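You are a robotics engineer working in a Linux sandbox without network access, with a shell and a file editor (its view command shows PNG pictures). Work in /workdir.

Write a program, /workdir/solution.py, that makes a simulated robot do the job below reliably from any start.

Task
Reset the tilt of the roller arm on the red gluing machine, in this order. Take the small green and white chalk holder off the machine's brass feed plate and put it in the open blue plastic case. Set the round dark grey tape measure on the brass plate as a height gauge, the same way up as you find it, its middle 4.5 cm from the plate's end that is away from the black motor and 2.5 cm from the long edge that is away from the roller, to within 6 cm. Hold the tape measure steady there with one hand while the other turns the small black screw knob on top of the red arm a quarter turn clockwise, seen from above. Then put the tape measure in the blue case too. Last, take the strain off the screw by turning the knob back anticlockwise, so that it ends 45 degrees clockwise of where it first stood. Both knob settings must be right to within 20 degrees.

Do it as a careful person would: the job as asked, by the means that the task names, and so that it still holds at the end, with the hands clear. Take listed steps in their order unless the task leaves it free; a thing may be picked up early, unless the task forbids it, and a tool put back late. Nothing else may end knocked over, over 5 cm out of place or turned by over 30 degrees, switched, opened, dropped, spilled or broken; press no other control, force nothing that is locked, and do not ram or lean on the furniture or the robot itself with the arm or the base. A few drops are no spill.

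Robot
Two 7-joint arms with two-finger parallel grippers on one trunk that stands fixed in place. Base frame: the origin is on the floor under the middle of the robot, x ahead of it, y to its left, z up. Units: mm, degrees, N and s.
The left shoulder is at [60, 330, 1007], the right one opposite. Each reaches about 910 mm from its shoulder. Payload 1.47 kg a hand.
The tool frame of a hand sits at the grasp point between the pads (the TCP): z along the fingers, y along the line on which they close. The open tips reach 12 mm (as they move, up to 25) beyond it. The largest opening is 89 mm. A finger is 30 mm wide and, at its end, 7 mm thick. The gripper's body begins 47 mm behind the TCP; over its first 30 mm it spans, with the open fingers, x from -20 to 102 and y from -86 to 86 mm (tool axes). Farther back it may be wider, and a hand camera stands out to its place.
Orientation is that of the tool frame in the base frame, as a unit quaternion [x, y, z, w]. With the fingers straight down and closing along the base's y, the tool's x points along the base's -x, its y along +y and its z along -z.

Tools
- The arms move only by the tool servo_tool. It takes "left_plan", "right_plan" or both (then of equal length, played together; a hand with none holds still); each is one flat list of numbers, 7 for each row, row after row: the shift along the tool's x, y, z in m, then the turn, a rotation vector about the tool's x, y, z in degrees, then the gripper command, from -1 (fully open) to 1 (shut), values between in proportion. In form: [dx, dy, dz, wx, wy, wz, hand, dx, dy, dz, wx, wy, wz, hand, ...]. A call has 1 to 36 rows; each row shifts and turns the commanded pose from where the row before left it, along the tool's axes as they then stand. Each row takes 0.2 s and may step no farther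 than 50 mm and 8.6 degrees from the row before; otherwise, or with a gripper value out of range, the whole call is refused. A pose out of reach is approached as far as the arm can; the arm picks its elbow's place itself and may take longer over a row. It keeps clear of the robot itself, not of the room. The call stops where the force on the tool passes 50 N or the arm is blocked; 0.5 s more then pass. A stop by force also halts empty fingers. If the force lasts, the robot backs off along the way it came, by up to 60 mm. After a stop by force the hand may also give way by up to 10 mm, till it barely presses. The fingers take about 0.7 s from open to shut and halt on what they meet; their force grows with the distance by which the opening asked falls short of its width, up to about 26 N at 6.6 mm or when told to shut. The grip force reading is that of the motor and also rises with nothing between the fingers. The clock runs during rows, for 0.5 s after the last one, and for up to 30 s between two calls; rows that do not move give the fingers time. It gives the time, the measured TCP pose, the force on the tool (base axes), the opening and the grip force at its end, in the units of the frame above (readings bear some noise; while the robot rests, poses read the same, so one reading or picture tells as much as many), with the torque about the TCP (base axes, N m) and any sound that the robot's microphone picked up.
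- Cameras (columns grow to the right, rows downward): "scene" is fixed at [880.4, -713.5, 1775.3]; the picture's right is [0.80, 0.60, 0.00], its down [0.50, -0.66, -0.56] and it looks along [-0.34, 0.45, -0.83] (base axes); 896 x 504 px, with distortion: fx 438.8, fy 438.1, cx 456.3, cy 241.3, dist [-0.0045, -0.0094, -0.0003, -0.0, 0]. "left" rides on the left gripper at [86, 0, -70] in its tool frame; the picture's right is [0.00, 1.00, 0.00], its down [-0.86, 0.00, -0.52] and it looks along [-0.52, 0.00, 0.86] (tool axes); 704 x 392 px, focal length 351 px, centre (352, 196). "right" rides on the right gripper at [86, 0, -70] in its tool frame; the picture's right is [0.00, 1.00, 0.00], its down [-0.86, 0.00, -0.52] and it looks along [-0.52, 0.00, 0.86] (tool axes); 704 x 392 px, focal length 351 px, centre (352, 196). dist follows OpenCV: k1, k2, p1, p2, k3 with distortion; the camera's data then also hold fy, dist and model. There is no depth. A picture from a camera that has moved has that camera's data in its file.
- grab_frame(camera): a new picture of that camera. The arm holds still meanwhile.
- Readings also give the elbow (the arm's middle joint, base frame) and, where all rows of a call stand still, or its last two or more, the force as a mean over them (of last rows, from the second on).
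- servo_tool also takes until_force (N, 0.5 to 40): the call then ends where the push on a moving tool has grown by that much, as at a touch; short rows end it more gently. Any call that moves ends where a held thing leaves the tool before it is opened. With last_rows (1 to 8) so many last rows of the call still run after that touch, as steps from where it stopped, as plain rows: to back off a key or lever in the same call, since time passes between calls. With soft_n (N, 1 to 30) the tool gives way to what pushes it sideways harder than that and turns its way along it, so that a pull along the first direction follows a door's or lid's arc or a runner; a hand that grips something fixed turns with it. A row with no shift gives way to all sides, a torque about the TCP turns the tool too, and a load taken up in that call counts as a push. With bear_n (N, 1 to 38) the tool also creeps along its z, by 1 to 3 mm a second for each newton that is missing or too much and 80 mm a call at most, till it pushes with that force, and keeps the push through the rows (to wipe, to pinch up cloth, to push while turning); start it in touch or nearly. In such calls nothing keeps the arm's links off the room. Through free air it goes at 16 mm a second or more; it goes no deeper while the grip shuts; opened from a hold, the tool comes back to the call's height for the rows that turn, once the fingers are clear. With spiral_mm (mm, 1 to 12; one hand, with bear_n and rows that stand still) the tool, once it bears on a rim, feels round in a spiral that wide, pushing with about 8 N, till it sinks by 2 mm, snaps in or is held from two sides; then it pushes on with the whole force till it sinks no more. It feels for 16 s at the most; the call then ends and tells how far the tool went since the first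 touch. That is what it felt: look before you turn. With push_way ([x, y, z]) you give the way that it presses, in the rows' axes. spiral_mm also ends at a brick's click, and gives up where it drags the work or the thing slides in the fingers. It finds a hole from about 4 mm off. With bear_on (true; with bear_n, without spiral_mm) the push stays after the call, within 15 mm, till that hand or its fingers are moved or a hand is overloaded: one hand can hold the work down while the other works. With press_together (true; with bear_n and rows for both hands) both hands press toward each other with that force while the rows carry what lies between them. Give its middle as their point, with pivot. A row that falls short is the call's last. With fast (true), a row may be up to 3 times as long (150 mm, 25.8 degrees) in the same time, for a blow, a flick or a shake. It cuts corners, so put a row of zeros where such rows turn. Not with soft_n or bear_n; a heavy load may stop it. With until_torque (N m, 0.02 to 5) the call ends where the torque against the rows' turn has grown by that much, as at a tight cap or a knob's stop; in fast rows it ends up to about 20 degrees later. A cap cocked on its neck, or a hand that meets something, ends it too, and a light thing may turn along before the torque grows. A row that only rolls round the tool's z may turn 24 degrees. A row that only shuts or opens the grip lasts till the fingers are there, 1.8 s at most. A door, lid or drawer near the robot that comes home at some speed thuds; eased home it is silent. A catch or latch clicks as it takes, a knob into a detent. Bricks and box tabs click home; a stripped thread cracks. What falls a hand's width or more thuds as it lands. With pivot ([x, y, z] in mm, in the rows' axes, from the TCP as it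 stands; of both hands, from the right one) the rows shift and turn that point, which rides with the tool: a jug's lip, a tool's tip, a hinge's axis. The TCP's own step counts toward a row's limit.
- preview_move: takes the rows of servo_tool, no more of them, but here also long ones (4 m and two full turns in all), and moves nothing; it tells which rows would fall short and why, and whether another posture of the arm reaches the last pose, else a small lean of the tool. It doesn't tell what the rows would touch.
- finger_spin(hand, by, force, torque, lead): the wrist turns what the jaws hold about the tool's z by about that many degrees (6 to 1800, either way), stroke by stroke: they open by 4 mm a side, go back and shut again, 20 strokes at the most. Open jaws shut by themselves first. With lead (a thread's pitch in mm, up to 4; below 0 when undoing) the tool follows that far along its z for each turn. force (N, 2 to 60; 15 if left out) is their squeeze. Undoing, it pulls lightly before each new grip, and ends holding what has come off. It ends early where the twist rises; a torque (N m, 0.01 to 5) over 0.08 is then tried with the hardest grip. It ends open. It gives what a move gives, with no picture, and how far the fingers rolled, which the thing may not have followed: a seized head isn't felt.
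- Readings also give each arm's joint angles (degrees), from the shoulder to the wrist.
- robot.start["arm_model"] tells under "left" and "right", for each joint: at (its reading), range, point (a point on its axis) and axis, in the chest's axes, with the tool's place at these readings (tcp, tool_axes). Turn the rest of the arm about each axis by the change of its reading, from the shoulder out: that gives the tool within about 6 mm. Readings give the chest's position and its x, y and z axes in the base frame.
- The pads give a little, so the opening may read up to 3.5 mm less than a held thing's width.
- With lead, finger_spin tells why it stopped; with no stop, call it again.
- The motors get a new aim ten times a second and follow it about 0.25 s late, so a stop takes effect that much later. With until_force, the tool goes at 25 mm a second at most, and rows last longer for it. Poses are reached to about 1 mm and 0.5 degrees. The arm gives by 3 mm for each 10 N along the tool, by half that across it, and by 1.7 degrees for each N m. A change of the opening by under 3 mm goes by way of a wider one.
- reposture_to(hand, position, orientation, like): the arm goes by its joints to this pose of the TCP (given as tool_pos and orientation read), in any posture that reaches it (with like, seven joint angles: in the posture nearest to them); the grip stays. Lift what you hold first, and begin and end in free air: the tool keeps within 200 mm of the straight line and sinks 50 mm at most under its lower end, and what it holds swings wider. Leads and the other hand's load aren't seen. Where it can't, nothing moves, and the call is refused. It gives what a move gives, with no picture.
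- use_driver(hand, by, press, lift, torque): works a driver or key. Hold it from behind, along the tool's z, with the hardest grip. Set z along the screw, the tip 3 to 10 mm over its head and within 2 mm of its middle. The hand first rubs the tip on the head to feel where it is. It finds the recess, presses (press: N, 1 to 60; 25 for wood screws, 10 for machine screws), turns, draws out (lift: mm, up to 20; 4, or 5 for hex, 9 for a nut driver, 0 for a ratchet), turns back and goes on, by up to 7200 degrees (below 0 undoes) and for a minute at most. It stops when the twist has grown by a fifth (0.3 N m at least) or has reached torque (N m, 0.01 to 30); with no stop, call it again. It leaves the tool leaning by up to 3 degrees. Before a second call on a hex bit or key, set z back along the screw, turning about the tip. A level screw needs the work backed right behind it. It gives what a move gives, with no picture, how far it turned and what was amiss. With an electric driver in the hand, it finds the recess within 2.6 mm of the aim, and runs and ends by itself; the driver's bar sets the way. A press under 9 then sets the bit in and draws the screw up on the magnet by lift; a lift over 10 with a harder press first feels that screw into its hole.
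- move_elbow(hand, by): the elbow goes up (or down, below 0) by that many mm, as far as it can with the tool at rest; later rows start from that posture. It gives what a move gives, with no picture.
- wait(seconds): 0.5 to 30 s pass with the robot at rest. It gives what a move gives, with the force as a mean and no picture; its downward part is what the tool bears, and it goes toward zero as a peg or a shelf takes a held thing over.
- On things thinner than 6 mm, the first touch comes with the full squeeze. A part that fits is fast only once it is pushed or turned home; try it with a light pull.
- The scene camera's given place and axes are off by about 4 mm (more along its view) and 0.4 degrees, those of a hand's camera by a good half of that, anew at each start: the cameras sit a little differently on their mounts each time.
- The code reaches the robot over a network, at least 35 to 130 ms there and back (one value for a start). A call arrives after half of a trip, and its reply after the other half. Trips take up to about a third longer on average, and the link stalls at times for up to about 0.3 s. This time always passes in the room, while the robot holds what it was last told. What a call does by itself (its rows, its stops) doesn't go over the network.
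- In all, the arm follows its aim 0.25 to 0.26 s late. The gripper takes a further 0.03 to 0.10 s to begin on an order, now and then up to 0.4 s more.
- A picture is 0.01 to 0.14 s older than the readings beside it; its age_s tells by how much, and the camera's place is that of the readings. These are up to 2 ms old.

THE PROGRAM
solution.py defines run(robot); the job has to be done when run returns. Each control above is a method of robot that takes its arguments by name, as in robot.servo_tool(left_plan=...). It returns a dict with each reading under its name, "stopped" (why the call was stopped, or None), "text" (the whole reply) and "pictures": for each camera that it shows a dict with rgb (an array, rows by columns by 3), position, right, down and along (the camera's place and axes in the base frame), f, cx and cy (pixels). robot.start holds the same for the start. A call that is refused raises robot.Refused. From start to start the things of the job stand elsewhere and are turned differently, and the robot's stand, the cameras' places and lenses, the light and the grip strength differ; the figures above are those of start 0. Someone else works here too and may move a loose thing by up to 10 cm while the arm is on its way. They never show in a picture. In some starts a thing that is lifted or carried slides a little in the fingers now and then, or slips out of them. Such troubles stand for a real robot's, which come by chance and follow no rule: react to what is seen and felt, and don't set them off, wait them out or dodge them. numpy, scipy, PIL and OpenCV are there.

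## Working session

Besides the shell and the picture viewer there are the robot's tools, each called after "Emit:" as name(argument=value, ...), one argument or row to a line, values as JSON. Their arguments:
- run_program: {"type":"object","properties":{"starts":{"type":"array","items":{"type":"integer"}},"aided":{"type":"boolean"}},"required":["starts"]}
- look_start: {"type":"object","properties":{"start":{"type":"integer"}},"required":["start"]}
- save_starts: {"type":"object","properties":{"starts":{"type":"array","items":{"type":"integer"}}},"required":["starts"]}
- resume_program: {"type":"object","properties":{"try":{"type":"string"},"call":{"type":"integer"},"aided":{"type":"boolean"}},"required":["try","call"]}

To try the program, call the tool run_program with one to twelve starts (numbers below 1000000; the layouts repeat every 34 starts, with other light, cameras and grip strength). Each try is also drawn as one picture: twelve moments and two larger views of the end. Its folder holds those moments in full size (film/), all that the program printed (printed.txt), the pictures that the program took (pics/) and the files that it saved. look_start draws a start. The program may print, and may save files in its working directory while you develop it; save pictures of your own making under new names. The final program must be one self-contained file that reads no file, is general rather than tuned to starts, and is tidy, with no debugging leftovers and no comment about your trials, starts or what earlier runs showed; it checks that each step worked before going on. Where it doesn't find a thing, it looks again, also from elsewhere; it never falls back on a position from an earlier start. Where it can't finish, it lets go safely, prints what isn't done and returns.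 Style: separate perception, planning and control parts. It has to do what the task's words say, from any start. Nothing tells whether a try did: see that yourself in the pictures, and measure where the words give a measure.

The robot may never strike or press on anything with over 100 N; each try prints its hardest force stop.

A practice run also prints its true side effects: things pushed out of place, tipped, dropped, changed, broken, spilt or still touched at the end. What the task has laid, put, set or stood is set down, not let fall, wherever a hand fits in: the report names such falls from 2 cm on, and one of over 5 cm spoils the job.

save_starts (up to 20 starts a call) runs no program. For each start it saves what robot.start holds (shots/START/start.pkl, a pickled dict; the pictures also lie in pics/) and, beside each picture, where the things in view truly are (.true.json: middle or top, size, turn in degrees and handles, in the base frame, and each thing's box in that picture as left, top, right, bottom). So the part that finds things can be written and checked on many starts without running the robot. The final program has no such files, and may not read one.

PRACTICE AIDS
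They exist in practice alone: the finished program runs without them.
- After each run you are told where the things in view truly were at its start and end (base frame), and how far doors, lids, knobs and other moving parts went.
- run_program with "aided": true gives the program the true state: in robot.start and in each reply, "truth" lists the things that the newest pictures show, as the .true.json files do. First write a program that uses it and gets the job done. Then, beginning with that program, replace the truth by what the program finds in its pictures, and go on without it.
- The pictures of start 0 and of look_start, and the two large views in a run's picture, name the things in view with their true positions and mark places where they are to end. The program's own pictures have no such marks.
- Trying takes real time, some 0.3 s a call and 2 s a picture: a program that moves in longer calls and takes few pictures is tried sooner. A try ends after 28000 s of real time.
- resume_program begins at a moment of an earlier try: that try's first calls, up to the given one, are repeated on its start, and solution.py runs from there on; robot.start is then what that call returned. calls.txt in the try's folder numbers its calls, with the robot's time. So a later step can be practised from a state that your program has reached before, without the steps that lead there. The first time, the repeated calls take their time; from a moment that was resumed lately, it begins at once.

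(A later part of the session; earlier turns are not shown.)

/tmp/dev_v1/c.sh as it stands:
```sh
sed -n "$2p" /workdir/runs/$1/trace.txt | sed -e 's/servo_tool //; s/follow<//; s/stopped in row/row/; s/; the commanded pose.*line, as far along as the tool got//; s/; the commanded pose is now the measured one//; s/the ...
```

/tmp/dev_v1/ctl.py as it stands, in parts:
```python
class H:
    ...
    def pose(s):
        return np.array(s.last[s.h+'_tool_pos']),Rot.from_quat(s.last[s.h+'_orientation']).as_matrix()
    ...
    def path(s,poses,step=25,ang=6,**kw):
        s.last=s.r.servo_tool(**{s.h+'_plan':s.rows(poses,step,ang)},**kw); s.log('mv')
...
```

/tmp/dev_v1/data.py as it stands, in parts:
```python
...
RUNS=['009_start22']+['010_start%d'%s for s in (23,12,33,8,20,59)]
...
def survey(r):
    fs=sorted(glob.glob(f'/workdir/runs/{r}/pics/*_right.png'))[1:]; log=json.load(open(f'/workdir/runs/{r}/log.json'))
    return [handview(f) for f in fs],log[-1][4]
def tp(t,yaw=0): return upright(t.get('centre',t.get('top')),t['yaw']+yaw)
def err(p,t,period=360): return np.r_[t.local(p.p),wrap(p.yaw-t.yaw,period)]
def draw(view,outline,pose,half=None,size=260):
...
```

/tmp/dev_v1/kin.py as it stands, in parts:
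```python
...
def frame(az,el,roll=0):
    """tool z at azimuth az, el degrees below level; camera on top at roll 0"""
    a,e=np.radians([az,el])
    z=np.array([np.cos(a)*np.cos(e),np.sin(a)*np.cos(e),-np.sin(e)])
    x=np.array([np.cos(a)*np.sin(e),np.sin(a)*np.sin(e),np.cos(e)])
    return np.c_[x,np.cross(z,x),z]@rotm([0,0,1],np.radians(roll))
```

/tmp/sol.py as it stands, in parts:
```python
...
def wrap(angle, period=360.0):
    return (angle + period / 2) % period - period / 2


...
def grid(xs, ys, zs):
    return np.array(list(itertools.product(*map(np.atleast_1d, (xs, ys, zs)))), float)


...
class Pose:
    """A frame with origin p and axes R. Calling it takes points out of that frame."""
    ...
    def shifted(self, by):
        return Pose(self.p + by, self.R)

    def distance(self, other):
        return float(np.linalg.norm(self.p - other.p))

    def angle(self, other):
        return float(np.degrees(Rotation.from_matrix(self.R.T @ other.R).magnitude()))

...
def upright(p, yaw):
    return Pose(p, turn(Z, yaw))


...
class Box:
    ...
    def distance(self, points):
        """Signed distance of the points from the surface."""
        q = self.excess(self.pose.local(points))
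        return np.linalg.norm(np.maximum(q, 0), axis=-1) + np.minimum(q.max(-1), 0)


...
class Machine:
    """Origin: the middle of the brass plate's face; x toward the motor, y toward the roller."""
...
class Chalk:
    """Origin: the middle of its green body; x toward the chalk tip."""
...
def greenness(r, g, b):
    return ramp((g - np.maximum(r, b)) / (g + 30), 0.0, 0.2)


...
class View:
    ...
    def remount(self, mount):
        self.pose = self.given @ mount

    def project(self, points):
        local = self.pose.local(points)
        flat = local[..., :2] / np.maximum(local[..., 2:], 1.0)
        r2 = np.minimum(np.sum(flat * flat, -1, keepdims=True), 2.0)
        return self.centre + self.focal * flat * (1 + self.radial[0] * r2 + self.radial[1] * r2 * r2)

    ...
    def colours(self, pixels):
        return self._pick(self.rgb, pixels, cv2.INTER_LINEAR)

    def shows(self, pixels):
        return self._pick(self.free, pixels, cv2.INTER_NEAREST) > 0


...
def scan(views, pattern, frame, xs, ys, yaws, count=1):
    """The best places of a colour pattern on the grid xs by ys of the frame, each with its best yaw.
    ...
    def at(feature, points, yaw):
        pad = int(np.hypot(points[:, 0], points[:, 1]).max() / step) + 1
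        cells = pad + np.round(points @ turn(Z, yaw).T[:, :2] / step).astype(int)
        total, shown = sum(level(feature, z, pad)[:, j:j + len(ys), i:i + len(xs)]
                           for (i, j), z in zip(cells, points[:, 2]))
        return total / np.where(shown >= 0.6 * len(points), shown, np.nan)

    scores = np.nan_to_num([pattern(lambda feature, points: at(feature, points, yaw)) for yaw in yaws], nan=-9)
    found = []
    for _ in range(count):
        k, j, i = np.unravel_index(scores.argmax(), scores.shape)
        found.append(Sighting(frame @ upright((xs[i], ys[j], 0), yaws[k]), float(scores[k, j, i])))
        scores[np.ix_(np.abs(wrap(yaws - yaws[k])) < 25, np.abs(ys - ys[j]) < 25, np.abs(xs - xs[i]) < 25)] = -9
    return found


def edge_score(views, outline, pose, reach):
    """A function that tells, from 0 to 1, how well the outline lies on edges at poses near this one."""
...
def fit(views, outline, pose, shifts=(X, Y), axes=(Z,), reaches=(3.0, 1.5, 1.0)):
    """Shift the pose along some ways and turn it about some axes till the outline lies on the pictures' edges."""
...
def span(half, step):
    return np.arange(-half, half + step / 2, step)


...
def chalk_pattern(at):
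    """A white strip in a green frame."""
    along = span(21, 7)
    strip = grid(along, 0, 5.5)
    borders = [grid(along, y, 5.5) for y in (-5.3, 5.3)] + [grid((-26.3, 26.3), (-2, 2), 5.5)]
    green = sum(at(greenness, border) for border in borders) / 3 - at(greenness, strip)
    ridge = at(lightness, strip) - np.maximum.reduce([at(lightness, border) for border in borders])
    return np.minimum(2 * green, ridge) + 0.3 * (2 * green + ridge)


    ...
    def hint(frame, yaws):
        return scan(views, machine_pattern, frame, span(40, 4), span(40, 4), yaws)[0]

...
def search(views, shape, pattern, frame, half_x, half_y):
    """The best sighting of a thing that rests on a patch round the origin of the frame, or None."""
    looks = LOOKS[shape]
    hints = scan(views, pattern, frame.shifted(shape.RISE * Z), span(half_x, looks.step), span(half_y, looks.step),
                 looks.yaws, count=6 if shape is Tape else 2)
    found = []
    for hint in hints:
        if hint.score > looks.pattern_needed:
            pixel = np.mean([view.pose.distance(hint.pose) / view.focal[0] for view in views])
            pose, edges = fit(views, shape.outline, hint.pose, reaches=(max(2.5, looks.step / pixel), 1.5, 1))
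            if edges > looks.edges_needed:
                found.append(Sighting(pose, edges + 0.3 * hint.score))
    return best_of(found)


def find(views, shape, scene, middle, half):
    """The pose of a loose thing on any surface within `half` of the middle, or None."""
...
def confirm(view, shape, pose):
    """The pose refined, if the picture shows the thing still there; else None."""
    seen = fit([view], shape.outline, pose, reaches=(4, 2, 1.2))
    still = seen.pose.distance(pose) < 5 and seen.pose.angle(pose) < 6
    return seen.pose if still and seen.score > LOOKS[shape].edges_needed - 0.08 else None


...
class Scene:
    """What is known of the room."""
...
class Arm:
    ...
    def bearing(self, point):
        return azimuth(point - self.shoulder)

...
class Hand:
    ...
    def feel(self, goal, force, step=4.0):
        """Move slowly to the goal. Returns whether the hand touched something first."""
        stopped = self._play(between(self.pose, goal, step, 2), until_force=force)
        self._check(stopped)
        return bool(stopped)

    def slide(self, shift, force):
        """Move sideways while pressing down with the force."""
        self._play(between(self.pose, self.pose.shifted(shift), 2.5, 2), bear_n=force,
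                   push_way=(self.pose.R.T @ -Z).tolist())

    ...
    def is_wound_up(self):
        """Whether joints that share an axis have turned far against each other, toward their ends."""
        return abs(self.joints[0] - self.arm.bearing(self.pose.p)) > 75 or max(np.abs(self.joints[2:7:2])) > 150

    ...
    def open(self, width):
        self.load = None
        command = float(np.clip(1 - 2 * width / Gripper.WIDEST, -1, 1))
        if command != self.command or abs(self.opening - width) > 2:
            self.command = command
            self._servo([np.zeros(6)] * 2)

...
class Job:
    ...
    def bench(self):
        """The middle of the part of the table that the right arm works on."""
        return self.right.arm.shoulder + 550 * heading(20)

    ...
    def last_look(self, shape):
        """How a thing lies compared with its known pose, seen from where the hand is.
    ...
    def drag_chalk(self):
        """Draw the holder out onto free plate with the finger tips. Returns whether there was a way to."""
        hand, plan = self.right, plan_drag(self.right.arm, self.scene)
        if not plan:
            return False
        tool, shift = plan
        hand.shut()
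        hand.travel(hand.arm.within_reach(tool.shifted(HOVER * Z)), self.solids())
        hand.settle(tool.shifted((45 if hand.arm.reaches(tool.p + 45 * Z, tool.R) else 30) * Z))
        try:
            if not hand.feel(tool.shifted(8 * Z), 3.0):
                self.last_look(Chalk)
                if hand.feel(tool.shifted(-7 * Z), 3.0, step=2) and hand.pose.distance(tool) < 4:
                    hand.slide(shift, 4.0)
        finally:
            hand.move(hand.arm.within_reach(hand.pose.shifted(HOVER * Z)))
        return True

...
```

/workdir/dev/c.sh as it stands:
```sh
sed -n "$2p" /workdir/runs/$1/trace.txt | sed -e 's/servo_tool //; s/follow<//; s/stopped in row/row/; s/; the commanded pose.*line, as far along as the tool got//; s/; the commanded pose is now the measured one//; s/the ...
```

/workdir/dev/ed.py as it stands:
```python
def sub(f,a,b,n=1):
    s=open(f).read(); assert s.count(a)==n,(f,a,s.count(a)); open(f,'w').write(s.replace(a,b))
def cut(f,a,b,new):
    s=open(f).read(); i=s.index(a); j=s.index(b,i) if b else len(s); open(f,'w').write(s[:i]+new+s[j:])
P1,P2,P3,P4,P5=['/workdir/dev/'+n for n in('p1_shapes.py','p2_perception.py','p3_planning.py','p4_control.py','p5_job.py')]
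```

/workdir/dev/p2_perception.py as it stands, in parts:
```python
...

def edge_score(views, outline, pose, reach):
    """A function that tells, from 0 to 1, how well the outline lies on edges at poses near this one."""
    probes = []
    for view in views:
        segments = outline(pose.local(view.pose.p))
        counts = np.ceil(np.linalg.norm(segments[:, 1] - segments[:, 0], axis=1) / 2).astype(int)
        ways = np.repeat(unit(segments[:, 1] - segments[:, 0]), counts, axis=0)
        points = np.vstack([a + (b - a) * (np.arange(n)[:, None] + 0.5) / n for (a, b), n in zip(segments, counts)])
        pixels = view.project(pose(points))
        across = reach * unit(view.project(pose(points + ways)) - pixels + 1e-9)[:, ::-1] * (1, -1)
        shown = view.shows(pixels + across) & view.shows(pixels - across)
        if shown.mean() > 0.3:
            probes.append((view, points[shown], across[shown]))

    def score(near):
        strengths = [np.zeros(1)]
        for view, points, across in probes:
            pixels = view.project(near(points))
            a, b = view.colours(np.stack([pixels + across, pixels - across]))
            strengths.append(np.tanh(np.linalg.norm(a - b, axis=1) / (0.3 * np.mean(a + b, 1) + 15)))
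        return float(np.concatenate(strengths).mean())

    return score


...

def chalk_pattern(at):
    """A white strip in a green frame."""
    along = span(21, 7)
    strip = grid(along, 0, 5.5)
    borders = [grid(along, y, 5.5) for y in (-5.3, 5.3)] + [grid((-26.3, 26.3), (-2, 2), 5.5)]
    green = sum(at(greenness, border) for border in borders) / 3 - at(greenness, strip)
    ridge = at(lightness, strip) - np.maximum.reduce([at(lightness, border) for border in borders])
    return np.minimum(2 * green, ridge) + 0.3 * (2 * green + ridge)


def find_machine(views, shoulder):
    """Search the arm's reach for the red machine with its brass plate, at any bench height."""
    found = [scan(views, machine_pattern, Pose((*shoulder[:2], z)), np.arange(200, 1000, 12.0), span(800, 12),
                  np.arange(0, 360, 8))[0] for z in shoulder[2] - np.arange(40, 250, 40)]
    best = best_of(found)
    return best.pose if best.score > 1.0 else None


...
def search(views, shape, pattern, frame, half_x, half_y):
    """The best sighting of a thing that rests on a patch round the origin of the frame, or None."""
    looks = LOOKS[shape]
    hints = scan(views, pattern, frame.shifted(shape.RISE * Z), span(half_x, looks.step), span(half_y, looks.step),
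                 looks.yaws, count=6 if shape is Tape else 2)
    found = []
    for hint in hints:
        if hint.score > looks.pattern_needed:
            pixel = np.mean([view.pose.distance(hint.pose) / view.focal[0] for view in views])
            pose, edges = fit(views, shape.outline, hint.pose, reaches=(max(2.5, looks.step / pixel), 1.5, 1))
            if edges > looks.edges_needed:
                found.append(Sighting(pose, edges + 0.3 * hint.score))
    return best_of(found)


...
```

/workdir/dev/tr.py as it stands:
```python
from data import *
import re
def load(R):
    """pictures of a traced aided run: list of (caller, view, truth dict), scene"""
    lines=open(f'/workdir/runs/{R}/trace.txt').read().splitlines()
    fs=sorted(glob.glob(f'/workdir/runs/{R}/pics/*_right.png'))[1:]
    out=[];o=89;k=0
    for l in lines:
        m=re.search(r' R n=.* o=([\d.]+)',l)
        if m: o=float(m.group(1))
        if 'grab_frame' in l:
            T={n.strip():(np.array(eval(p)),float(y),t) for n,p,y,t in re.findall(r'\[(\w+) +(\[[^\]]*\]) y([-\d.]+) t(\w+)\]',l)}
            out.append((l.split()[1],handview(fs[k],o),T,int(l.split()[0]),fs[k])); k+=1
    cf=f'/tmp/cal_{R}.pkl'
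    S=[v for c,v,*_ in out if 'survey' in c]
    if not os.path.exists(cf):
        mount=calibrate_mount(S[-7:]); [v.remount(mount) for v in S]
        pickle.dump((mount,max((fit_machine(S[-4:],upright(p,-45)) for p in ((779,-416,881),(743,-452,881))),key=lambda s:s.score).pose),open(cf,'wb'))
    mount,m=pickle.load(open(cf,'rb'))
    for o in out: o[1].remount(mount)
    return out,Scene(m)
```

```bash
cd /workdir; cp -r dev /tmp/dev_v2; for s in 6 31 3; do echo == $s; python dev/s.py 018_start$s 0 140; done
```

```text
== 6
16 find Case e2/-180; find Tape e2/0; find Chalk e1/0
18 find Chalk e1/0
19 shut<drag_chalk<fetch_chalk t67.9 [755, -346, 1053] o0.0   
23 cf Chalk NONE true[790.0, -373.0, 884.0] y-45.0 t0 s0.00
27 find Chalk e1/0
28 shut<drag_chalk<fetch_chalk t85.8 [756, -348, 1054] o0.1   
34 cf Chalk NONE true[790.0, -373.0, 884.0] y-45.0 t0 s0.00
35 feel<drag_chalk<fetch_chalk t96.5 [793, -356, 914] o0.1   STOP stopped in row 8 (right hand): TOUCH
36 slide<drag_chalk<fetch_chalk t98.3 [802, -348, 914] o0.1   
40 find Chalk e9/-1
43 cf Chalk e10/0 s0.60
48 feel<grip<fetch_chalk t123.2 [789, -338, 915] o25.7   STOP stopped in row 6 (right hand): TOUCH
52 find Chalk e10/179
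55 cf Chalk e10/-179 s0.59
59 feel<grip<fetch_chalk t147.2 [791, -340, 916] o26.3   STOP stopped in row 5 (right hand): TOUCH
63 find Chalk e8/-180
66 cf Chalk e10/-180 s0.54
71 feel<grip<fetch_chalk t172.5 [792, -340, 916] o25.7   STOP stopped in row 6 (right hand): TOUCH
75 find Chalk e21/-180
78 cf Chalk e22/-180 s0.54
83 feel<grip<fetch_chalk t194.9 [811, -362, 918] o26.4   STOP stopped in row 3 (right hand): TOUCH
87 find Chalk e1/0
90 cf Chalk e1/0 s0.83
94 cf Chalk e1/0 s0.80
95 shut<grip<fetch_chalk t217.0 [795, -354, 910] o12.2   
98 cf Case e1/-180 s0.98
102 cf Case e1/-180 s0.97
104 feel<set_down<stow t235.0 [431, -54, 756] o12.2   STOP stopped in row 8 (right hand): TOUCH
110 find Chalk e1/0; cf Case e1/-180 s0.97
112 find Tape e2/-1
115 cf Tape e1/0 s0.74
119 cf Tape e2/0 s0.71
120 shut<grip<fetch_tape t261.3 [420, -213, 768] o31.9   
124 feel<set_down<set_gauge t274.0 [702, -430, 930] o31.9   STOP stopped in row 8 (right hand): TOUCH
130 find Tape e1/-1
132 find Tape e0/0
135 cf Tape e0/-1 s0.74
139 cf Tape e2/1 s0.70
140 shut<grip<fetch_tape t300.9 [700, -430, 939] o31.9   

== 31
16 find Case e2/-180; find Tape e3/0; find Chalk e1/0
18 find Chalk e2/0
21 cf Chalk e2/0 s0.79
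25 cf Chalk e4/-1 s0.58
26 shut<grip<fetch_chalk t80.1 [749, -451, 903] o64.6   
28 travel<carry<stow t90.9 [534, -74, 803] o0.1   STOP stopped in row 26 (right hand): the held thing left the tool; the commanded pose is n
34 find Chalk e1/0
36 find Chalk e1/0; find_fallen Chalk e1/0
38 find Chalk e1/0
40 find Chalk e1/0; find_fallen Chalk e1/0
43 cf Chalk e2/0 s0.89
48 cf Chalk NONE true[502.0, -206.0, 725.0] y-46.0 t0 s0.11
52 find Chalk e2/1
54 find Chalk e2/1; find_fallen Chalk e2/1
56 find Chalk e2/0
58 find Chalk e2/0; find_fallen Chalk e2/0
60 travel<grip<fetch_chalk t186.2 [498, -203, 812] o25.9  [-105, -22, 121, 130, 29, 42, 41] 
61 cf Chalk e3/0 s0.89
66 cf Chalk e2/0 s0.88
67 shut<grip<fetch_chalk t195.9 [497, -201, 746] o11.7   
69 travel<carry<stow t202.2 [489, -21, 841] o11.7  [-110, -24, 143, 112, 19, 49, -9] 
70 cf Case e1/-180 s0.91
72 cf Case e1/-180 s0.87
74 feel<set_down<stow t209.1 [489, -21, 750] o11.7   STOP stopped in row 8 (right hand): TOUCH
78 travel<look_from<look_closely t217.2 [438, -363, 1196] o22.3  [-126, 42, 147, 112, -32, 86, 27] 
82 find Chalk e2/0; cf Case e2/-180 s0.98
84 find Tape e2/1
87 cf Tape e2/-1 s0.71
91 cf Tape e2/-1 s0.74
92 shut<grip<fetch_tape t242.5 [329, -195, 768] o31.7   
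95 feel<set_down<set_gauge t252.6 [703, -428, 959] o31.7   STOP stopped in row 5 (right hand): TOUCH
99 feel<set_down<put_aside t264.1 [341, -188, 798] o31.7   STOP stopped in row 8 (right hand): TOUCH
105 find Tape e1/0
107 find Tape e1/0; find_fallen Tape e1/0
110 cf Tape e3/-1 s0.71
115 cf Tape e1/-2 s0.68
116 shut<grip<fetch_tape t306.6 [340, -187, 769] o31.9   
120 feel<set_down<set_gauge t319.8 [702, -430, 930] o31.9   STOP stopped in row 9 (right hand): TOUCH
126 find Tape e1/1
128 find Tape e1/1
131 cf Tape e2/0 s0.76
136 cf Tape e1/-1 s0.83
137 shut<grip<fetch_tape t346.9 [703, -430, 938] o32.1   
140 feel<set_down<offer_gauge t352.4 [675, -402, 938] o32.1   STOP stopped in row 9 (right hand): TOUCH

== 3
16 find Case e2/0; find Tape e1/0; find Chalk e2/0
18 find Chalk e3/0
21 cf Chalk e2/0 s0.75
27 cf Chalk NONE true[793.0, -432.0, 887.0] y-45.0 t0 s0.84
31 find Chalk e3/0
34 cf Chalk e2/-1 s0.75
39 cf Chalk e4/0 s0.84
40 shut<grip<fetch_chalk t113.0 [786, -433, 909] o13.1   
43 cf Case e2/0 s0.97
46 cf Case e2/0 s0.96
48 feel<set_down<stow t129.2 [475, -115, 752] o12.9   STOP stopped in row 7 (right hand): TOUCH
54 find Chalk e1/0; cf Case e2/0 s0.98
56 find Tape e1/1
59 cf Tape e2/0 s0.61
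65 cf Tape e1/0 s0.73
66 shut<grip<fetch_tape t155.5 [365, -31, 767] o32.2   
70 feel<set_down<set_gauge t168.4 [739, -395, 933] o32.2   STOP stopped in row 6 (right hand): TOUCH
76 find Tape e2/1
78 find Tape e2/1
81 cf Tape e2/0 s0.75
85 cf Tape e2/0 s0.80
86 shut<grip<fetch_tape t193.6 [740, -396, 936] o32.1   
89 feel<set_down<offer_gauge t199.0 [711, -368, 936] o32.1   STOP stopped in row 9 (right hand): TOUCH
95 find Tape e2/0
97 knob -0.0 | 104 shut<hold_gauge<gauged_turn t229.6 [676, -328, 910] o32.0   
116 knob 29.9 | 129 knob 61.2 | 
```

```bash
cd /workdir; sh dev/c.sh 018_start6 19,49 250 | grep -v "open<"; cat runs/018_start6/notes.txt | sed -n 3,16p;  grep "^\(52\|63\|75\|87\) " runs/018_start6/trace.txt | sed 's/.*\[chalk/[chalk/' | cut -c1-50; sed -n 3,8p runs/018_start3/notes.txt; cd dev; cat > t15.py <<'E'
from tr import *
ims=[]
for R,ns in (('018_start6',(18,23,40,43,52,75,87,94)),('018_start31',(25,43,48,66)),('018_start3',(18,21,27,39))):
    out,scene=load(R)
    for c,v,T,n,f in out:
        if n in ns:
            p=upright(T['chalk'][0],T['chalk'][1])@Pose((-4.5,0,0))
            im=draw(v,lambda e:np.zeros((0,2,3)),p,half=60,size=250); cv2.putText(im,f'{R[9:]}:{n}',(4,14),0,.5,(255,0,255)); ims.append(im)
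cv2.imwrite('m0.png',np.vstack([np.hstack(ims[k:k+4]) for k in range(0,16,4)]))
E
python t15.py
```

```text
19 shut<drag_chalk<fetch_chalk<stow R n=3 d=[0. 0. 0.] g=1.00 | t=67.9 p=[754.7, -346.5, 1053.3] F=[0.5, -0.6, -0.1] o=0
20 travel<drag_chalk<fetch_chalk<stow R n=12 d=[ 8.4 11.4 79.9] g=1.00 | t=71.1 p=[786.7, -357, 978.2] F=[0.2, 0, -0.3] o=0 J=[-10, 55, 25, 38, -24, 80, -70]
21 move<settle<drag_chalk<fetch_chalk R n=2 d=[ 0.3 2.7 19.3] g=1.00 | t=72.1 p=[793.2, -358.6, 959.4] F=[0.4, 0.7, 0.4] o=0
22 feel<drag_chalk<fetch_chalk<stow R n=10 d=[ 0.2 -7. 36.1] g=1.00 uf=3 | t=74.7 p=[793.4, -359.4, 924] F=[-0.3, 0.4, 0.1] o=0
23 look<last_look<drag_chalk<fetch_chalk<stow [chalk [790, -373, 884] y-45 t0] [blue [449, -32, 724] y-174] [tape [420, -214, 753] y74 t1]
24 move<drag_chalk<fetch_chalk<stow R n=4 d=[ -2.2 2.7 -65.5] g=1.00 | t=76.3 p=[783.7, -357.1, 988.1] F=[0.2, -0.3, 0.5] o=0
25 travel<LOC R n=12 d=[ -5. -11.5 -70.1] g=1.00 | t=79.4 p=[756.1, -347.7, 1053.4] F=[0, 0.3, -0.7] o=0 J=[-9, 34, 17, 61, -19, 70, 10]
27 look<LOC<is_stowed [chalk [790, -373, 884] y-45 t0] [blue [449, -32, 724] y-174] [tape [420, -214, 753] y74 t1]
28 shut<drag_chalk<fetch_chalk<stow R n=3 d=[0. 0. 0.] g=1.00 | t=85.8 p=[756.1, -348.2, 1053.5] F=[0, 0.7, -0.3] o=0.1
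29 travel<drag_chalk<fetch_chalk<stow R n=12 d=[ 7.9 8.8 79.5] g=1.00 | t=89 p=[787.8, -356.7, 980.7] F=[-0.3, 0.1, 0.1] o=0.1 J=[-9, 57, 25, 34, -24, 82, -71]
30 move<settle<drag_chalk<fetch_chalk R n=3 d=[ 0.1 0.9 21.5] g=1.00 | t=90.3 p=[791.6, -357.5, 958.5] F=[0.2, 0.5, -0.9] o=0.1
31 move<settle<drag_chalk<fetch_chalk R n=1 d=[-0.1 0.9 -1. ] g=1.00 | t=91.1 p=[792.5, -358.4, 960.9] F=[-0.4, -0.2, -0.2] o=0.1
32 move<settle<drag_chalk<fetch_chalk R n=1 d=[ 0.5 -0.6 1.2] g=1.00 | t=91.8 p=[791.9, -359.1, 958] F=[0.6, -0.4, -0.3] o=0.1
33 feel<drag_chalk<fetch_chalk<stow R n=9 d=[ 1.4 -6.1 34.8] g=1.00 uf=3 | t=94.2 p=[793.2, -357.8, 922.7] F=[0.2, -0.7, 0.2] o=0.1
34 look<last_look<drag_chalk<fetch_chalk<stow [chalk [790, -373, 884] y-45 t0] [blue [449, -32, 724] y-174] [tape [420, -214, 753] y74 t1]
35 feel<drag_chalk<fetch_chalk<stow R n=8 d=[-0.3 -3.5 14.7] g=1.00 uf=3 | t=96.5 p=[792.7, -356.3, 914] F=[0.4, -0.1, -0.3] o=0.1 STOP row 8 TOUCH
36 slide<drag_chalk<fetch_chalk<stow R n=6 d=[12.3 7.1 1.2] g=1.00 bear_n=4 | t=98.3 p=[802.1, -348.5, 914.1] F=[-0.6, -0.9, 3.9] o=0.1
37 move<drag_chalk<fetch_chalk<stow R n=4 d=[ -3.6 -1.9 -66.4] g=1.00 | t=99.7 p=[788.4, -347.3, 975.1] F=[-0.7, 0.3, -0.4] o=0.1
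38 travel<LOC R n=12 d=[-12.3 -5.5 -83. ] g=1.00 | t=102.9 p=[755.2, -343.7, 1054.7] F=[-0.4, -0.2, 0.3] o=0.1 J=[-6, 34, 13, 62, -17, 70, 9]
40 look<LOC<fetch_chalk [chalk [800, -366, 884] y-45 t0] [blue [449, -32, 724] y-174] [tape [420, -214, 753] y74 t1]
42 travel<grip<fetch_chalk<stow R n=7 d=[-20. -31.3 89.4] g=0.42 | t=115.3 p=[767.6, -320.5, 960.6] F=[1, 0.2, -0.3] o=25.7 J=[1, 49, 5, 49, -12, 77, 53]
43 look<last_look<grip<fetch_chalk<stow [chalk [800, -366, 884] y-45 t0] [blue [449, -32, 724] y-174] [tape [420, -214, 753] y74 t1]
44 move<settle<grip<fetch_chalk R n=1 d=[-4. -1.6 -1.5] g=0.42 | t=116.4 p=[765.4, -315.4, 961.2] F=[0.4, 1.4, 0.3] o=25.7
45 move<settle<grip<fetch_chalk R n=1 d=[ 1. 0.3 -0. ] g=0.42 | t=117.3 p=[766.8, -317.1, 960.6] F=[0.4, -0.5, -0.8] o=25.7
46 move<settle<grip<fetch_chalk R n=1 d=[-1. 0.1 -1. ] g=0.42 | t=118 p=[765.3, -316.7, 961.8] F=[-0.2, 0.4, 0.2] o=25.7
47 feel<grip<fetch_chalk<stow R n=14 d=[20.8 0.1 48.1] g=0.42 uf=4 | t=121.4 p=[786.5, -337.1, 918.1] F=[-0.2, 0, 0.7] o=25.7
48 feel<grip<fetch_chalk<stow R n=7 d=[ 4.6 0.8 11.9] g=0.42 uf=4 | t=123.2 p=[789.1, -338.3, 915.4] F=[-1.2, -0.6, -0.1] o=25.7 STOP row 6 TOUCH
49 move<grip<fetch_chalk<stow R n=6 d=[-23.6 0.8 -50.8] g=0.42 | t=125.2 p=[765.6, -316.3, 960.3] F=[0, 0.3, 0.3] o=25.7
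16 find Chalk [ 786.4 -369.3  883.9] y-45 t0 
18 find Chalk [ 786.9 -369.2  883.9] y-45 t0 
23 confirm Chalk NONE score 0.00 d 0.0 a 0.0
27 find Chalk [ 786.6 -368.7  883.9] y-45 t0 
34 confirm Chalk NONE score 0.00 d 0.0 a 0.0
40 find Chalk [ 803.6 -357.4  883.9] y-46 t0 
43 confirm Chalk [ 802.1 -353.8  883.9] y-45 t0 score 0.60 d 3.8 a 1.5
52 find Chalk [ 803.5 -355.3  883.9] y133 t0 
55 confirm Chalk [ 805.4 -356.   883.9] y135 t0 score 0.59 d 2.1 a 1.2
63 find Chalk [ 804.4 -356.9  883.9] y134 t0 
66 confirm Chalk [ 805.6 -355.5  883.9] y134 t0 score 0.54 d 1.8 a 0.3
75 find Chalk [ 818.2 -371.2  883.9] y133 t0 
78 confirm Chalk [ 819.7 -370.4  883.9] y133 t0 score 0.54 d 1.7 a 0.6
87 find Chalk [ 798.6 -362.3  883.9] y-47 t0 
[chalk [802.0, -367.0, 884.0] y-46.0 t0] [blue  [4
[chalk [802.0, -366.0, 884.0] y-46.0 t0] [blue  [4
[chalk [802.0, -367.0, 884.0] y-47.0 t0] [blue  [4
[chalk [802.0, -367.0, 884.0] y-47.0 t0] [blue  [4
16 find Chalk [ 790.7 -429.5  884.8] y-45 t0 
18 find Chalk [ 790.8 -429.6  884.8] y-45 t0 
21 confirm Chalk [ 789.8 -429.2  884.8] y-45 t0 score 0.75 d 1.2 a 0.3
27 confirm Chalk NONE score 0.84 d 6.0 a 0.1
31 find Chalk [ 790.9 -429.4  884.8] y-45 t0 
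34 confirm Chalk [ 789.5 -429.2  884.8] y-46 t0 score 0.75 d 1.4 a 0.8
```

View /workdir/dev/m0.png

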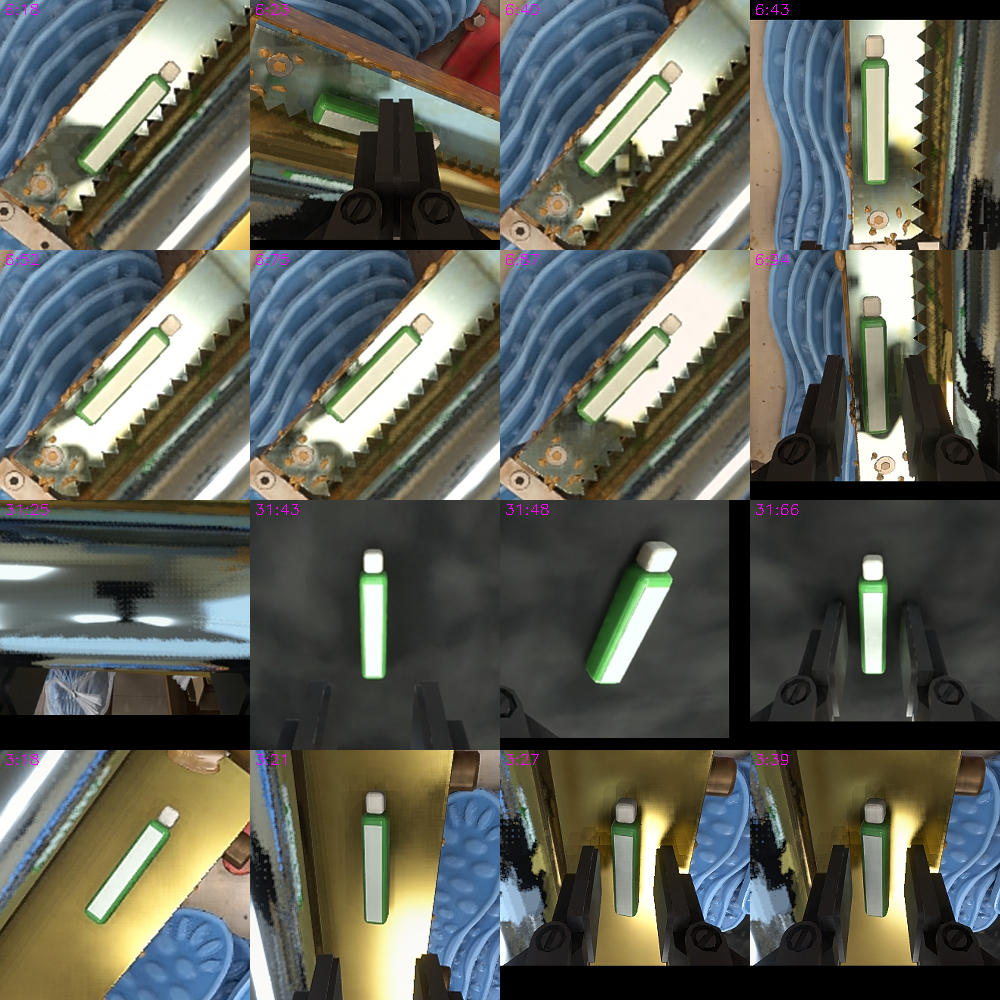

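```bash
cd /workdir; grep -h "J=" runs/018_start31/trace.txt | sed -n 14,28p | sed 's/ .*p=\(\[[^]]*\]\).*J=/ \1 /'; cd dev; python - <<'E'
from ed import *
sub(P2,'''    green = sum(at(greenness, border) for border in borders) / 3 - at(greenness, strip)
''','''    greens = [at(greenness, border) for border in borders]
    green = (np.mean(greens, 0) + np.minimum(*greens[:2])) / 2 - at(greenness, strip)
''')
sub(P2,'''        scores[np.ix_(np.abs(wrap(yaws - yaws[k])) < 25, np.abs(ys - ys[j]) < 25, np.abs(xs - xs[i]) < 25)] = -9''','''        near = [np.abs(axis - axis[index]) < 6 * step for axis, index in ((ys, j), (xs, i))]
        scores[np.ix_(np.abs(wrap(yaws - yaws[k])) < 25, *near)] = -9''')
sub(P2,"count=6 if shape is Tape else 2)","count=2 if shape is Case else 6)")
sub(P2,"seen.pose.distance(pose) < 5 and seen.pose.angle(pose) < 6","seen.pose.distance(pose) < 8 and seen.pose.angle(pose) < 8")
sub(P5,'''            if not hand.feel(tool.shifted(8 * Z), 3.0):
                self.last_look(Chalk)
                if hand.feel(tool.shifted(-7 * Z), 3.0, step=2) and hand.pose.distance(tool) < 4:
                    hand.slide(shift, 4.0)
''','''            touched = hand.feel(tool.shifted(8 * Z), 3.0) or hand.feel(tool.shifted(-7 * Z), 3.0, step=2)
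            if touched and hand.pose.distance(tool) < 4:
                hand.slide(shift, 4.0)
''')
sub(P4,"self.arm.bearing(self.pose.p)) > 75 or","self.arm.bearing(self.pose.p)) > 55 or")
E
cat > bench.py <<'E'
# python bench.py SHAPE [runs...] : find() on all close looks of traced aided runs
from tr import *
import sol
shape={'chalk':Chalk,'tape':Tape,'blue':Case}[sys.argv[1]]; key=sys.argv[1]
runs=sys.argv[2:] or [os.path.basename(os.path.dirname(f)) for f in sorted(glob.glob('/workdir/runs/*/notes.txt'))]
for R in runs:
    try: out,scene=load(R)
    except Exception as e: print(R,'skip',e); continue
    res=[]
    for c,v,T,n,f in out:
        if 'look_closely' not in c or key not in T or T[key][2] not in('None','0','1','2'): continue
        t=upright(T[key][0],T[key][1])@Pose((-4.5 if shape is Chalk else 0,0,0))
        px=v.project(t.p[None])[0]
        if np.abs(px-(352,150)).max()>110 or v.pose.distance(t)>380: continue
        if 'blue' in T: scene.things[Case]=upright(T['blue'][0],T['blue'][1])
        p=find([v],shape,scene,t.p+(20,10,0),160)
        if not p: res.append(f'{n}:NONE'); continue
        e=err(p,t,180 if shape is Case else 360); s=edge_score([v],shape.outline,p,2.0)(p)
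        res.append(f'{s:.2f}' if np.abs(e[:2]).max()<3.2 and abs(e[3])<4 else f'{n}:{e}/{s:.2f}')
    print(R,' '.join(res),flush=True)
E
python bench.py chalk; head -30 t3.py
```

```text
30 [534.7, -78.4, 822.3] [4, 26, 26, 111, -15, 46, -5]
31 [534.2, -78.4, 863.1] [3, 21, 27, 110, -12, 52, -7]
32 [514.7, -121.4, 891.1] [-9, 2, 32, 134, 22, 28, -22]
35 [464.0, -49.8, 893.1] [1, 2, 39, 134, -46, 34, 45]
37 [533.9, -183.5, 893.0] [-8, 1, 23, 135, 24, 28, -24]
39 [495.1, -107.3, 892.2] [0, 1, 33, 135, -45, 33, 45]
42 [560.2, -143.8, 811.1] [-4, 27, 27, 112, -17, 45, 77]
50 [534.6, -183.7, 892.6] [-37, 2, 52, 135, 22, 27, -22]
53 [494.3, -105.1, 893.4] [-30, 2, 63, 135, -46, 34, 45]
55 [468.0, -240.8, 892.7] [-10, -14, 20, 150, 34, 30, -32]
57 [434.5, -159.2, 893.7] [-28, -28, 62, 152, 1, 25, 14]
60 [498.1, -202.7, 812.2] [-105, -22, 121, 130, 29, 42, 41]
69 [489.4, -21.4, 840.6] [-110, -24, 143, 112, 19, 49, -9]
78 [438.4, -363.0, 1195.6] [-126, 42, 147, 112, -32, 86, 27]
79 [437.9, -363.1, 1197.4] [-5, -31, 0, 114, 0, 77, 0]
017_start0 0.81 0.80 0.83 0.84 276:NONE 0.80 0.75
017_start2 0.80 0.81
018_start2 0.80 0.78 0.84 0.75 0.74 0.80
018_start3 0.80 0.81 0.78 0.81 0.80 172:NONE 0.77 0.80 204:NONE
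018_start31 0.77 0.95 0.94 0.97 0.96 0.92 0.89 0.97 0.95 0.76 198:NONE 0.81 241:NONE 0.79 271:NONE
018_start6 0.83 0.83 0.83 52:[ -2.8   9.2  -0.1 179.3]/0.76 0.73 75:[  -1.9   10.8   -0.1 -176.3]/0.67 0.74 0.82 0.84 0.80 0.86 0.81 0.81 0.86
from data import *
S=np.array([60,-330,1007.]); ims=[]
MM=pickle.load(open('/tmp/mm.pkl','rb')) if os.path.exists('/tmp/mm.pkl') else {}
for r in RUNS:
    V,T=survey(r); tm=tp(T['brass feed plate'],90)
    if r not in MM:
        sc=View(picture(f'/workdir/runs/{r}/pics/000_scene.png'))
        m=find_machine([V[0],V[5],V[6],sc],S); mount=calibrate_mount(V[:7]); [v.remount(mount) for v in V]
        f=fit_machine(V[1:5],m); MM[r]=(mount,f.pose); print(r,err(m,tm),err(f.pose,tm),round(f.score,2))
    mount,m=MM[r]; [v.remount(mount) for v in V]; table=m.p[2]-161
    t0=time.time(); W=[V[0],V[5],V[6]]
    tc=tp(T['blue case']); c=scan(W,case_pattern,Pose((600,-100,table+4)),span(400,5),span(500,5),np.arange(0,180,10),3)
    f=fit(V[7:8],Case.outline,c[0].pose,reaches=(8,4,2,1))
    print(r,'case',err(c[0].pose,tc,180),[round(float(k.score),2) for k in c],err(f.pose,tc,180),round(f.score,2),round(time.time()-t0,1)); ims.append(draw(V[7],Case.outline,f.pose,90,220))
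    t0=time.time(); tt=tp(T['tape measure']); c=scan(W,tape_pattern,Pose((600,-100,table+33.5)),span(400,3),span(500,3),np.arange(0,360,12),3)
    f=fit(V[8:9],Tape.outline,c[0].pose,reaches=(5,2.5,1.2)); g=fit(V[9:10],Tape.outline,f.pose,reaches=(6,3,1.5))
    print('     tape',err(c[0].pose,tt),[round(float(k.score),2) for k in c],err(f.pose,tt),round(f.score,2),err(g.pose,tt),round(g.score,2),round(time.time()-t0,1)); ims+= [draw(V[8],Tape.outline,f.pose,55,220),draw(V[9],Tape.outline,g.pose,55,220)]
    t0=time.time(); tk=tp(T['chalk holder'])@Pose((-4.3,0,0))
    c=scan([V[1],V[2],V[4]],chalk_pattern,m@Pose((0,0,5.5)),span(110,1.2),span(40,1.2),np.arange(0,180,4),2)+scan([V[3]],chalk_pattern,m@Pose((0,95,2.5)),span(110,1.2),span(30,1.2),np.arange(0,180,4),2)
    b=max(c,key=lambda k:k.score); f=fit(V[10:11],Chalk.outline,b.pose); g=fit(V[10:12],Chalk.outline,b.pose,level_known=False)
    tips=[edge_score(V[10:12],Chalk.tip_outline,p,1.5,.6)(p) for p in (tk,tk@upright((0,0,0),180))]
    print('     chalk',err(b.pose,tk,180),[round(float(k.score),2) for k in c],err(f.pose,tk,180),round(f.score,2),err(g.pose,tk,180),np.round(np.array(tips)*100),round(time.time()-t0,1)); ims.append(draw(V[10],Chalk.outline,f.pose,45,220))
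pickle.dump(MM,open('/tmp/mm.pkl','wb'))
cv2.imwrite('/workdir/dev/m0.png',np.hstack([np.vstack(ims[i:i+4]) for i in range(0,len(ims),4)]))
```

```bash
cd /workdir/dev; cat > t15.py <<'E'
from tr import *
out,scene=load('018_start6')
for c,v,T,n,f in out:
    if n in (52,75,40):
        t=upright(T['chalk'][0],T['chalk'][1])@Pose((-4.5,0,0))
        fr=scene.machine @ Pose((0, 95, Machine.FAR_PLATE+5.5))
        for h in scan([v],chalk_pattern,fr,span(110,1.3),span(28,1.3),np.arange(0,180,4),6):
            g=fit([v],Chalk.outline,h.pose,reaches=(2.5,1.5,1)); print(n,err(h.pose,t,180),round(h.score,2),err(g.pose,t,180),round(g.score,2))
        line=t(grid(0,span(20,1.3),5.5)); col=v.colours(v.project(line)); print(np.round(col.T).astype(int)); print(np.round(greenness(*col.T),1))
E
python t15.py
```

```text
40 [-3.2 -0.6 -0.1 -0.1] 0.99 [-0.6 -0.2 -0.1  0.3] 0.83
40 [ 5.9  9.8 -0.1 -0.1] 0.73 [ 6.4  8.7 -0.1 -0.5] 0.75
40 [-4.5 -0.6 -0.1 -4.1] 0.73 [-0.6 -0.1 -0.1  0.4] 0.83
40 [-24.   -3.1  -0.1  55.9] 0.64 [-23.5  -0.8  -0.1  46.8] 0.53
40 [-11.    0.8  -0.1   3.9] 0.64 [-0.5 -0.1 -0.1  0.3] 0.83
40 [ 5.9  9.8 -0.1 -4.1] 0.6 [ 5.8 10.3 -0.1  0.7] 0.68
[[223 252 255 255 255 255 255 255 255 255 254 197 149 224 226 227 229 233 211 102 105 232 255 255 252 167 110  83  52  45  53  72]
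 [222 251 252 252 252 251 252 252 252 251 252 204 160 223 220 220 223 228 220 140 135 236 252 252 250 153  85  74  65  65  72  92]
 [195 233 242 244 244 244 242 238 232 232 235 177 123 190 191 191 192 196 178  79  89 220 243 244 238 129  54  65  77  83  90 110]]
[0.  0.  0.  0.  0.  0.  0.  0.  0.  0.  0.  0.1 0.3 0.  0.  0.  0.  0.  0.2 1.  0.9 0.1 0.  0.  0.  0.  0.  0.  0.  0.  0.  0. ]
52 [17.9 10.6 -0.1  0.9] 0.63 [15.1  8.9 -0.1 -1.4] 0.66
52 [-2.8  1.2 -0.1  0.9] 0.6 [-1.9  0.7 -0.1 -0.3] 0.71
52 [ 7.5 11.8 -0.1  0.9] 0.58 [-2.8  9.2 -0.1 -0.7] 0.76
52 [16.6 10.6 -0.1 -3.1] 0.55 [11.3  9.1 -0.1 -1.8] 0.67
52 [-0.3 11.6 -0.1  0.9] 0.52 [-2.9  9.2 -0.1 -0.7] 0.76
52 [-6.8 11.5 -0.1 -7.1] 0.48 [-2.9  9.2 -0.1 -0.6] 0.76
[[109 151 221 253 254 254 255 255 255 255 255 253 205 228 249 250 252 253 242 146  86 118 238 255 254 208 121  98  77  39  36  38]
 [116 159 225 253 255 254 254 255 255 255 255 253 208 226 242 243 245 247 244 179 134 142 241 255 254 204 105  88  86  53  52  56]
 [ 95 135 203 244 253 254 255 255 254 255 254 245 178 190 209 211 213 215 208 119  65 105 236 254 253 194  79  75  94  65  64  70]]
[0.2 0.2 0.1 0.  0.  0.  0.  0.  0.  0.  0.  0.  0.1 0.  0.  0.  0.  0.  0.  0.8 1.  0.7 0.  0.  0.  0.  0.  0.  0.  0.  0.  0. ]
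75 [16.4 12.1 -0.1  1.9] 0.6 [18.6  8.9 -0.1  0.4] 0.59
75 [ 8.6 11.9 -0.1  1.9] 0.58 [ 6.9  8.8 -0.1  0.6] 0.63
75 [16.4 10.8 -0.1 -2.1] 0.56 [18.6  8.9 -0.1  0.5] 0.59
75 [ 0.8 11.6 -0.1  1.9] 0.53 [-1.9 10.8 -0.1  3.7] 0.67
75 [-0.2  1.2 -0.1  1.9] 0.49 [-1.3  1.2 -0.1 -0. ] 0.71
75 [24.2 12.4 -0.1  1.9] 0.47 [23.8 10.9 -0.1 -3.5] 0.58
[[101 139 206 249 255 255 255 255 254 255 255 253 190 194 240 241 241 241 245 192  95  83 194 241 233 170 124 101  66  38  35  38]
 [107 147 211 250 255 255 255 255 255 255 255 253 196 199 235 234 234 234 240 209 138 115 203 243 233 157  93  84  73  53  51  56]
 [ 88 123 186 235 250 253 252 252 253 253 253 248 175 164 203 202 202 203 208 160  72  64 179 227 218 129  55  65  79  66  65  72]]
[0.2 0.2 0.1 0.  0.  0.  0.  0.  0.  0.  0.  0.  0.1 0.1 0.  0.  0.  0.  0.  0.4 1.  1.  0.2 0.  0.  0.  0.  0.  0.  0.  0.  0. ]
```

```bash
cd /workdir/dev; python - <<'E'
from ed import *
cut(P2,'def chalk_pattern(','def find_machine','''def chalk_pattern(at):
    """A white strip in a green frame. Glare may wash out one of the frame's long sides."""
    along = span(21, 7)
    strip = grid(along, 0, 5.5)
    sides, ends = [grid(along, y, 5.5) for y in (-5.3, 5.3)], [grid(x, (-2, 0, 2), 5.5) for x in (-26.3, 26.3)]
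    green = np.mean([at(greenness, border) for border in sides + ends], 0) - at(greenness, strip)
    ridge = at(lightness, strip) - np.max([at(lightness, border) for border in sides + ends], 0)
    return np.minimum(2 * green, ridge + 0.2) + 0.3 * (2 * green + ridge)


''')
sub(P2,'''def edge_score(''','''def pattern_score(views, pattern, pose):
    """How well a colour pattern shows at just this pose."""
    def at(feature, points):
        pixels = [view.project(pose(points)) for view in views]
        values = np.concatenate([feature(*view.colours(px).T)[view.shows(px)] for view, px in zip(views, pixels)])
        return values.mean() if len(values) else 0.0

    return float(pattern(at))


def edge_score(''')
sub(P2,"edges + 0.3 * hint.score","edges + 0.3 * pattern_score(views, pattern, pose)")
E
cat >> t15.py <<'E'
        for h in scan([v],chalk_pattern,fr,span(110,1.3),span(28,1.3),np.arange(0,180,4),6):
            g=fit([v],Chalk.outline,h.pose,reaches=(2.5,1.5,1)); print('  ',round(pattern_score([v],chalk_pattern,g.pose),2),end='')
        print()
E
sed -i '/line=t(grid/d' t15.py; python t15.py; cat > t17.py <<'E'
from data import *
MM=pickle.load(open('/tmp/mm.pkl','rb'))
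for r in RUNS:
    V,T=survey(r); mount,m=MM[r]; [v.remount(mount) for v in V]; sc=Scene(m)
    tk=tp(T['chalk holder'])@Pose((-4.3,0,0)); o=[]
    for W in (V[1:5],V[10:11],V[11:12]):
        p=find(W,Chalk,sc,m.p,150); o.append(p and f"{err(p,tk)[[0,1,3]]} e{edge_score(W,Chalk.outline,p,2.)(p):.2f} p{pattern_score(W,chalk_pattern,p):.2f}")
    tt=tp(T['tape measure'])
    for W in ([V[0],V[5],V[6]],V[8:9]):
        p=find(W,Tape,sc,tt.p+(30,20,0),300 if len(W)>1 else 160); o.append(p and f"T{err(p,tt)[[0,1,3]]}")
    print(r,*o,sep=' | ')
E
python t17.py; python bench.py chalk
```

```text
40 [-0.6 -0.6 -0.1  3.9] 1.29 [-0.6 -0.2 -0.1  0.4] 0.83
40 [-0.6 -0.6 -0.1 -4.1] 0.93 [-0.6 -0.1 -0.1  0.3] 0.83
40 [ 7.2  9.8 -0.1  3.9] 0.9 [ 6.3  8.6 -0.1 -0.6] 0.75
40 [-1.9  9.8 -0.1 -8.1] 0.84 [-1.7  9.3 -0.1 -5.3] 0.7
40 [-9.7  9.9 -0.1 -8.1] 0.72 [-11.6  10.   -0.1  -5.5] 0.65
40 [-33.1 -14.8  -0.1  55.9] 0.69 [-32.5 -12.7  -0.1  49.7] 0.48
   1.36   1.36   0.44   0.63   0.38   -0.23
52 [-1.5  1.2 -0.1  0.9] 0.98 [-1.9  0.7 -0.1 -0.2] 0.71
52 [17.9 10.6 -0.1  0.9] 0.93 [15.1  8.9 -0.1 -1.4] 0.66
52 [-1.5  1.2 -0.1 -3.1] 0.79 [-1.9  0.7 -0.1 -0.3] 0.71
52 [-2.9 10.3 -0.1 -7.1] 0.79 [-2.9  9.2 -0.1 -0.8] 0.76
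52 [10.1 11.8 -0.1  4.9] 0.74 [ 4.2  9.2 -0.1 -1.4] 0.72
52 [ -2.6  -6.6  -0.1 -27.1] 0.73 [ -2.6  -5.8  -0.1 -24.2] 0.43
   0.85   0.32   0.86   -0.02   -0.04   0.55
75 [-0.2  1.2 -0.1  1.9] 0.88 [-1.3  1.2 -0.1 -0. ] 0.71
75 [19.  10.9 -0.1  1.9] 0.83 [18.6  8.9 -0.1  0.5] 0.59
75 [-0.2  1.2 -0.1 -2.1] 0.82 [-1.3  1.2 -0.1 -0. ] 0.71
75 [-27.1 -11.4  -0.1  45.9] 0.72 [-29.2  -7.6  -0.1  52. ] 0.46
75 [  2.9 -13.   -0.1 -54.1] 0.7 [  6.5  -9.7  -0.1 -60. ] 0.43
75 [-24.9   0.4  -0.1   9.9] 0.67 [-27.9   0.   -0.1   4.1] 0.56
   0.85   0.26   0.84   -0.15   -0.26   0.1
009_start22 | [-0.2 -0.9  0.1] e0.75 p1.28 | [-0.4 -0.9  0.7] e0.78 p1.44 | [-0.3 -0.5 -0.1] e0.79 p1.51 | T[ 0.2 -2.1  3.4] | T[-0.1 -0.2 -0.2]
010_start23 | [  -0.2   -0.5 -177.6] e0.51 p0.29 | [-0.5 -0.8 -0.2] e0.84 p1.22 | [-0.2 -0.2 -1. ] e0.82 p1.19 | T[ 1.6 -0.7 -0.7] | T[ 0.2 -0.4 -0.7]
010_start12 | None | [  -0.5   -1.2 -180. ] e0.70 p1.12 | [-1.1 -0.3 -0.5] e0.75 p1.28 | T[ 1.2 -1.   1.5] | T[ 1.3  0.2 -0.6]
010_start33 | [-0.1 -0.2 -0.3] e0.73 p1.05 | [1.2 0.5 1.9] e0.82 p0.85 | [ 0.1 -0.7 -0.5] e0.74 p1.17 | T[ 1.3  1.4 -0.5] | T[ 0.5  0.1 -0.4]
010_start8 | [ 1.   0.2 -0.4] e0.71 p1.22 | [1.5 0.4 0.8] e0.80 p1.54 | [1.3 1.1 0.4] e0.76 p1.35 | T[-1.5 -1.   0.5] | T[-0.3 -0.7 -0.1]
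010_start20 | [ 0.1 -0.3 -1.1] e0.77 p1.05 | [-0.4  0.2 -0.5] e0.86 p1.49 | [-0.   0.4  0.1] e0.74 p1.08 | T[0.6 0.  0.1] | T[ 0.5 -0.1  0.2]
010_start59 | [-0.5  0.6  0.3] e0.81 p1.46 | [-0.8  1.3  0.2] e0.83 p1.62 | [-0.4  0.6  0.6] e0.79 p1.54 | T[-0.4  1.1  0.7] | T[-0.1 -0.2 -0.1]
017_start0 0.81 0.80 0.83 0.84 0.77 0.80 0.75
017_start2 0.80 0.81
018_start2 0.80 0.78 0.84 0.75 0.75 0.80
018_start3 0.80 0.80 0.78 0.81 0.80 172:[  -0.5   -0.5    0.5 -179.3]/0.59 0.77 0.79 204:[  -0.4   -0.6    0.5 -178.9]/0.58
018_start31 0.77 0.95 0.94 0.97 0.96 0.92 0.89 0.97 0.95 0.76 0.81 0.81 0.87 0.79 0.87
018_start6 0.83 0.83 0.83 0.71 0.72 0.71 0.74 0.82 0.84 0.80 0.86 0.81 0.81 0.86
```

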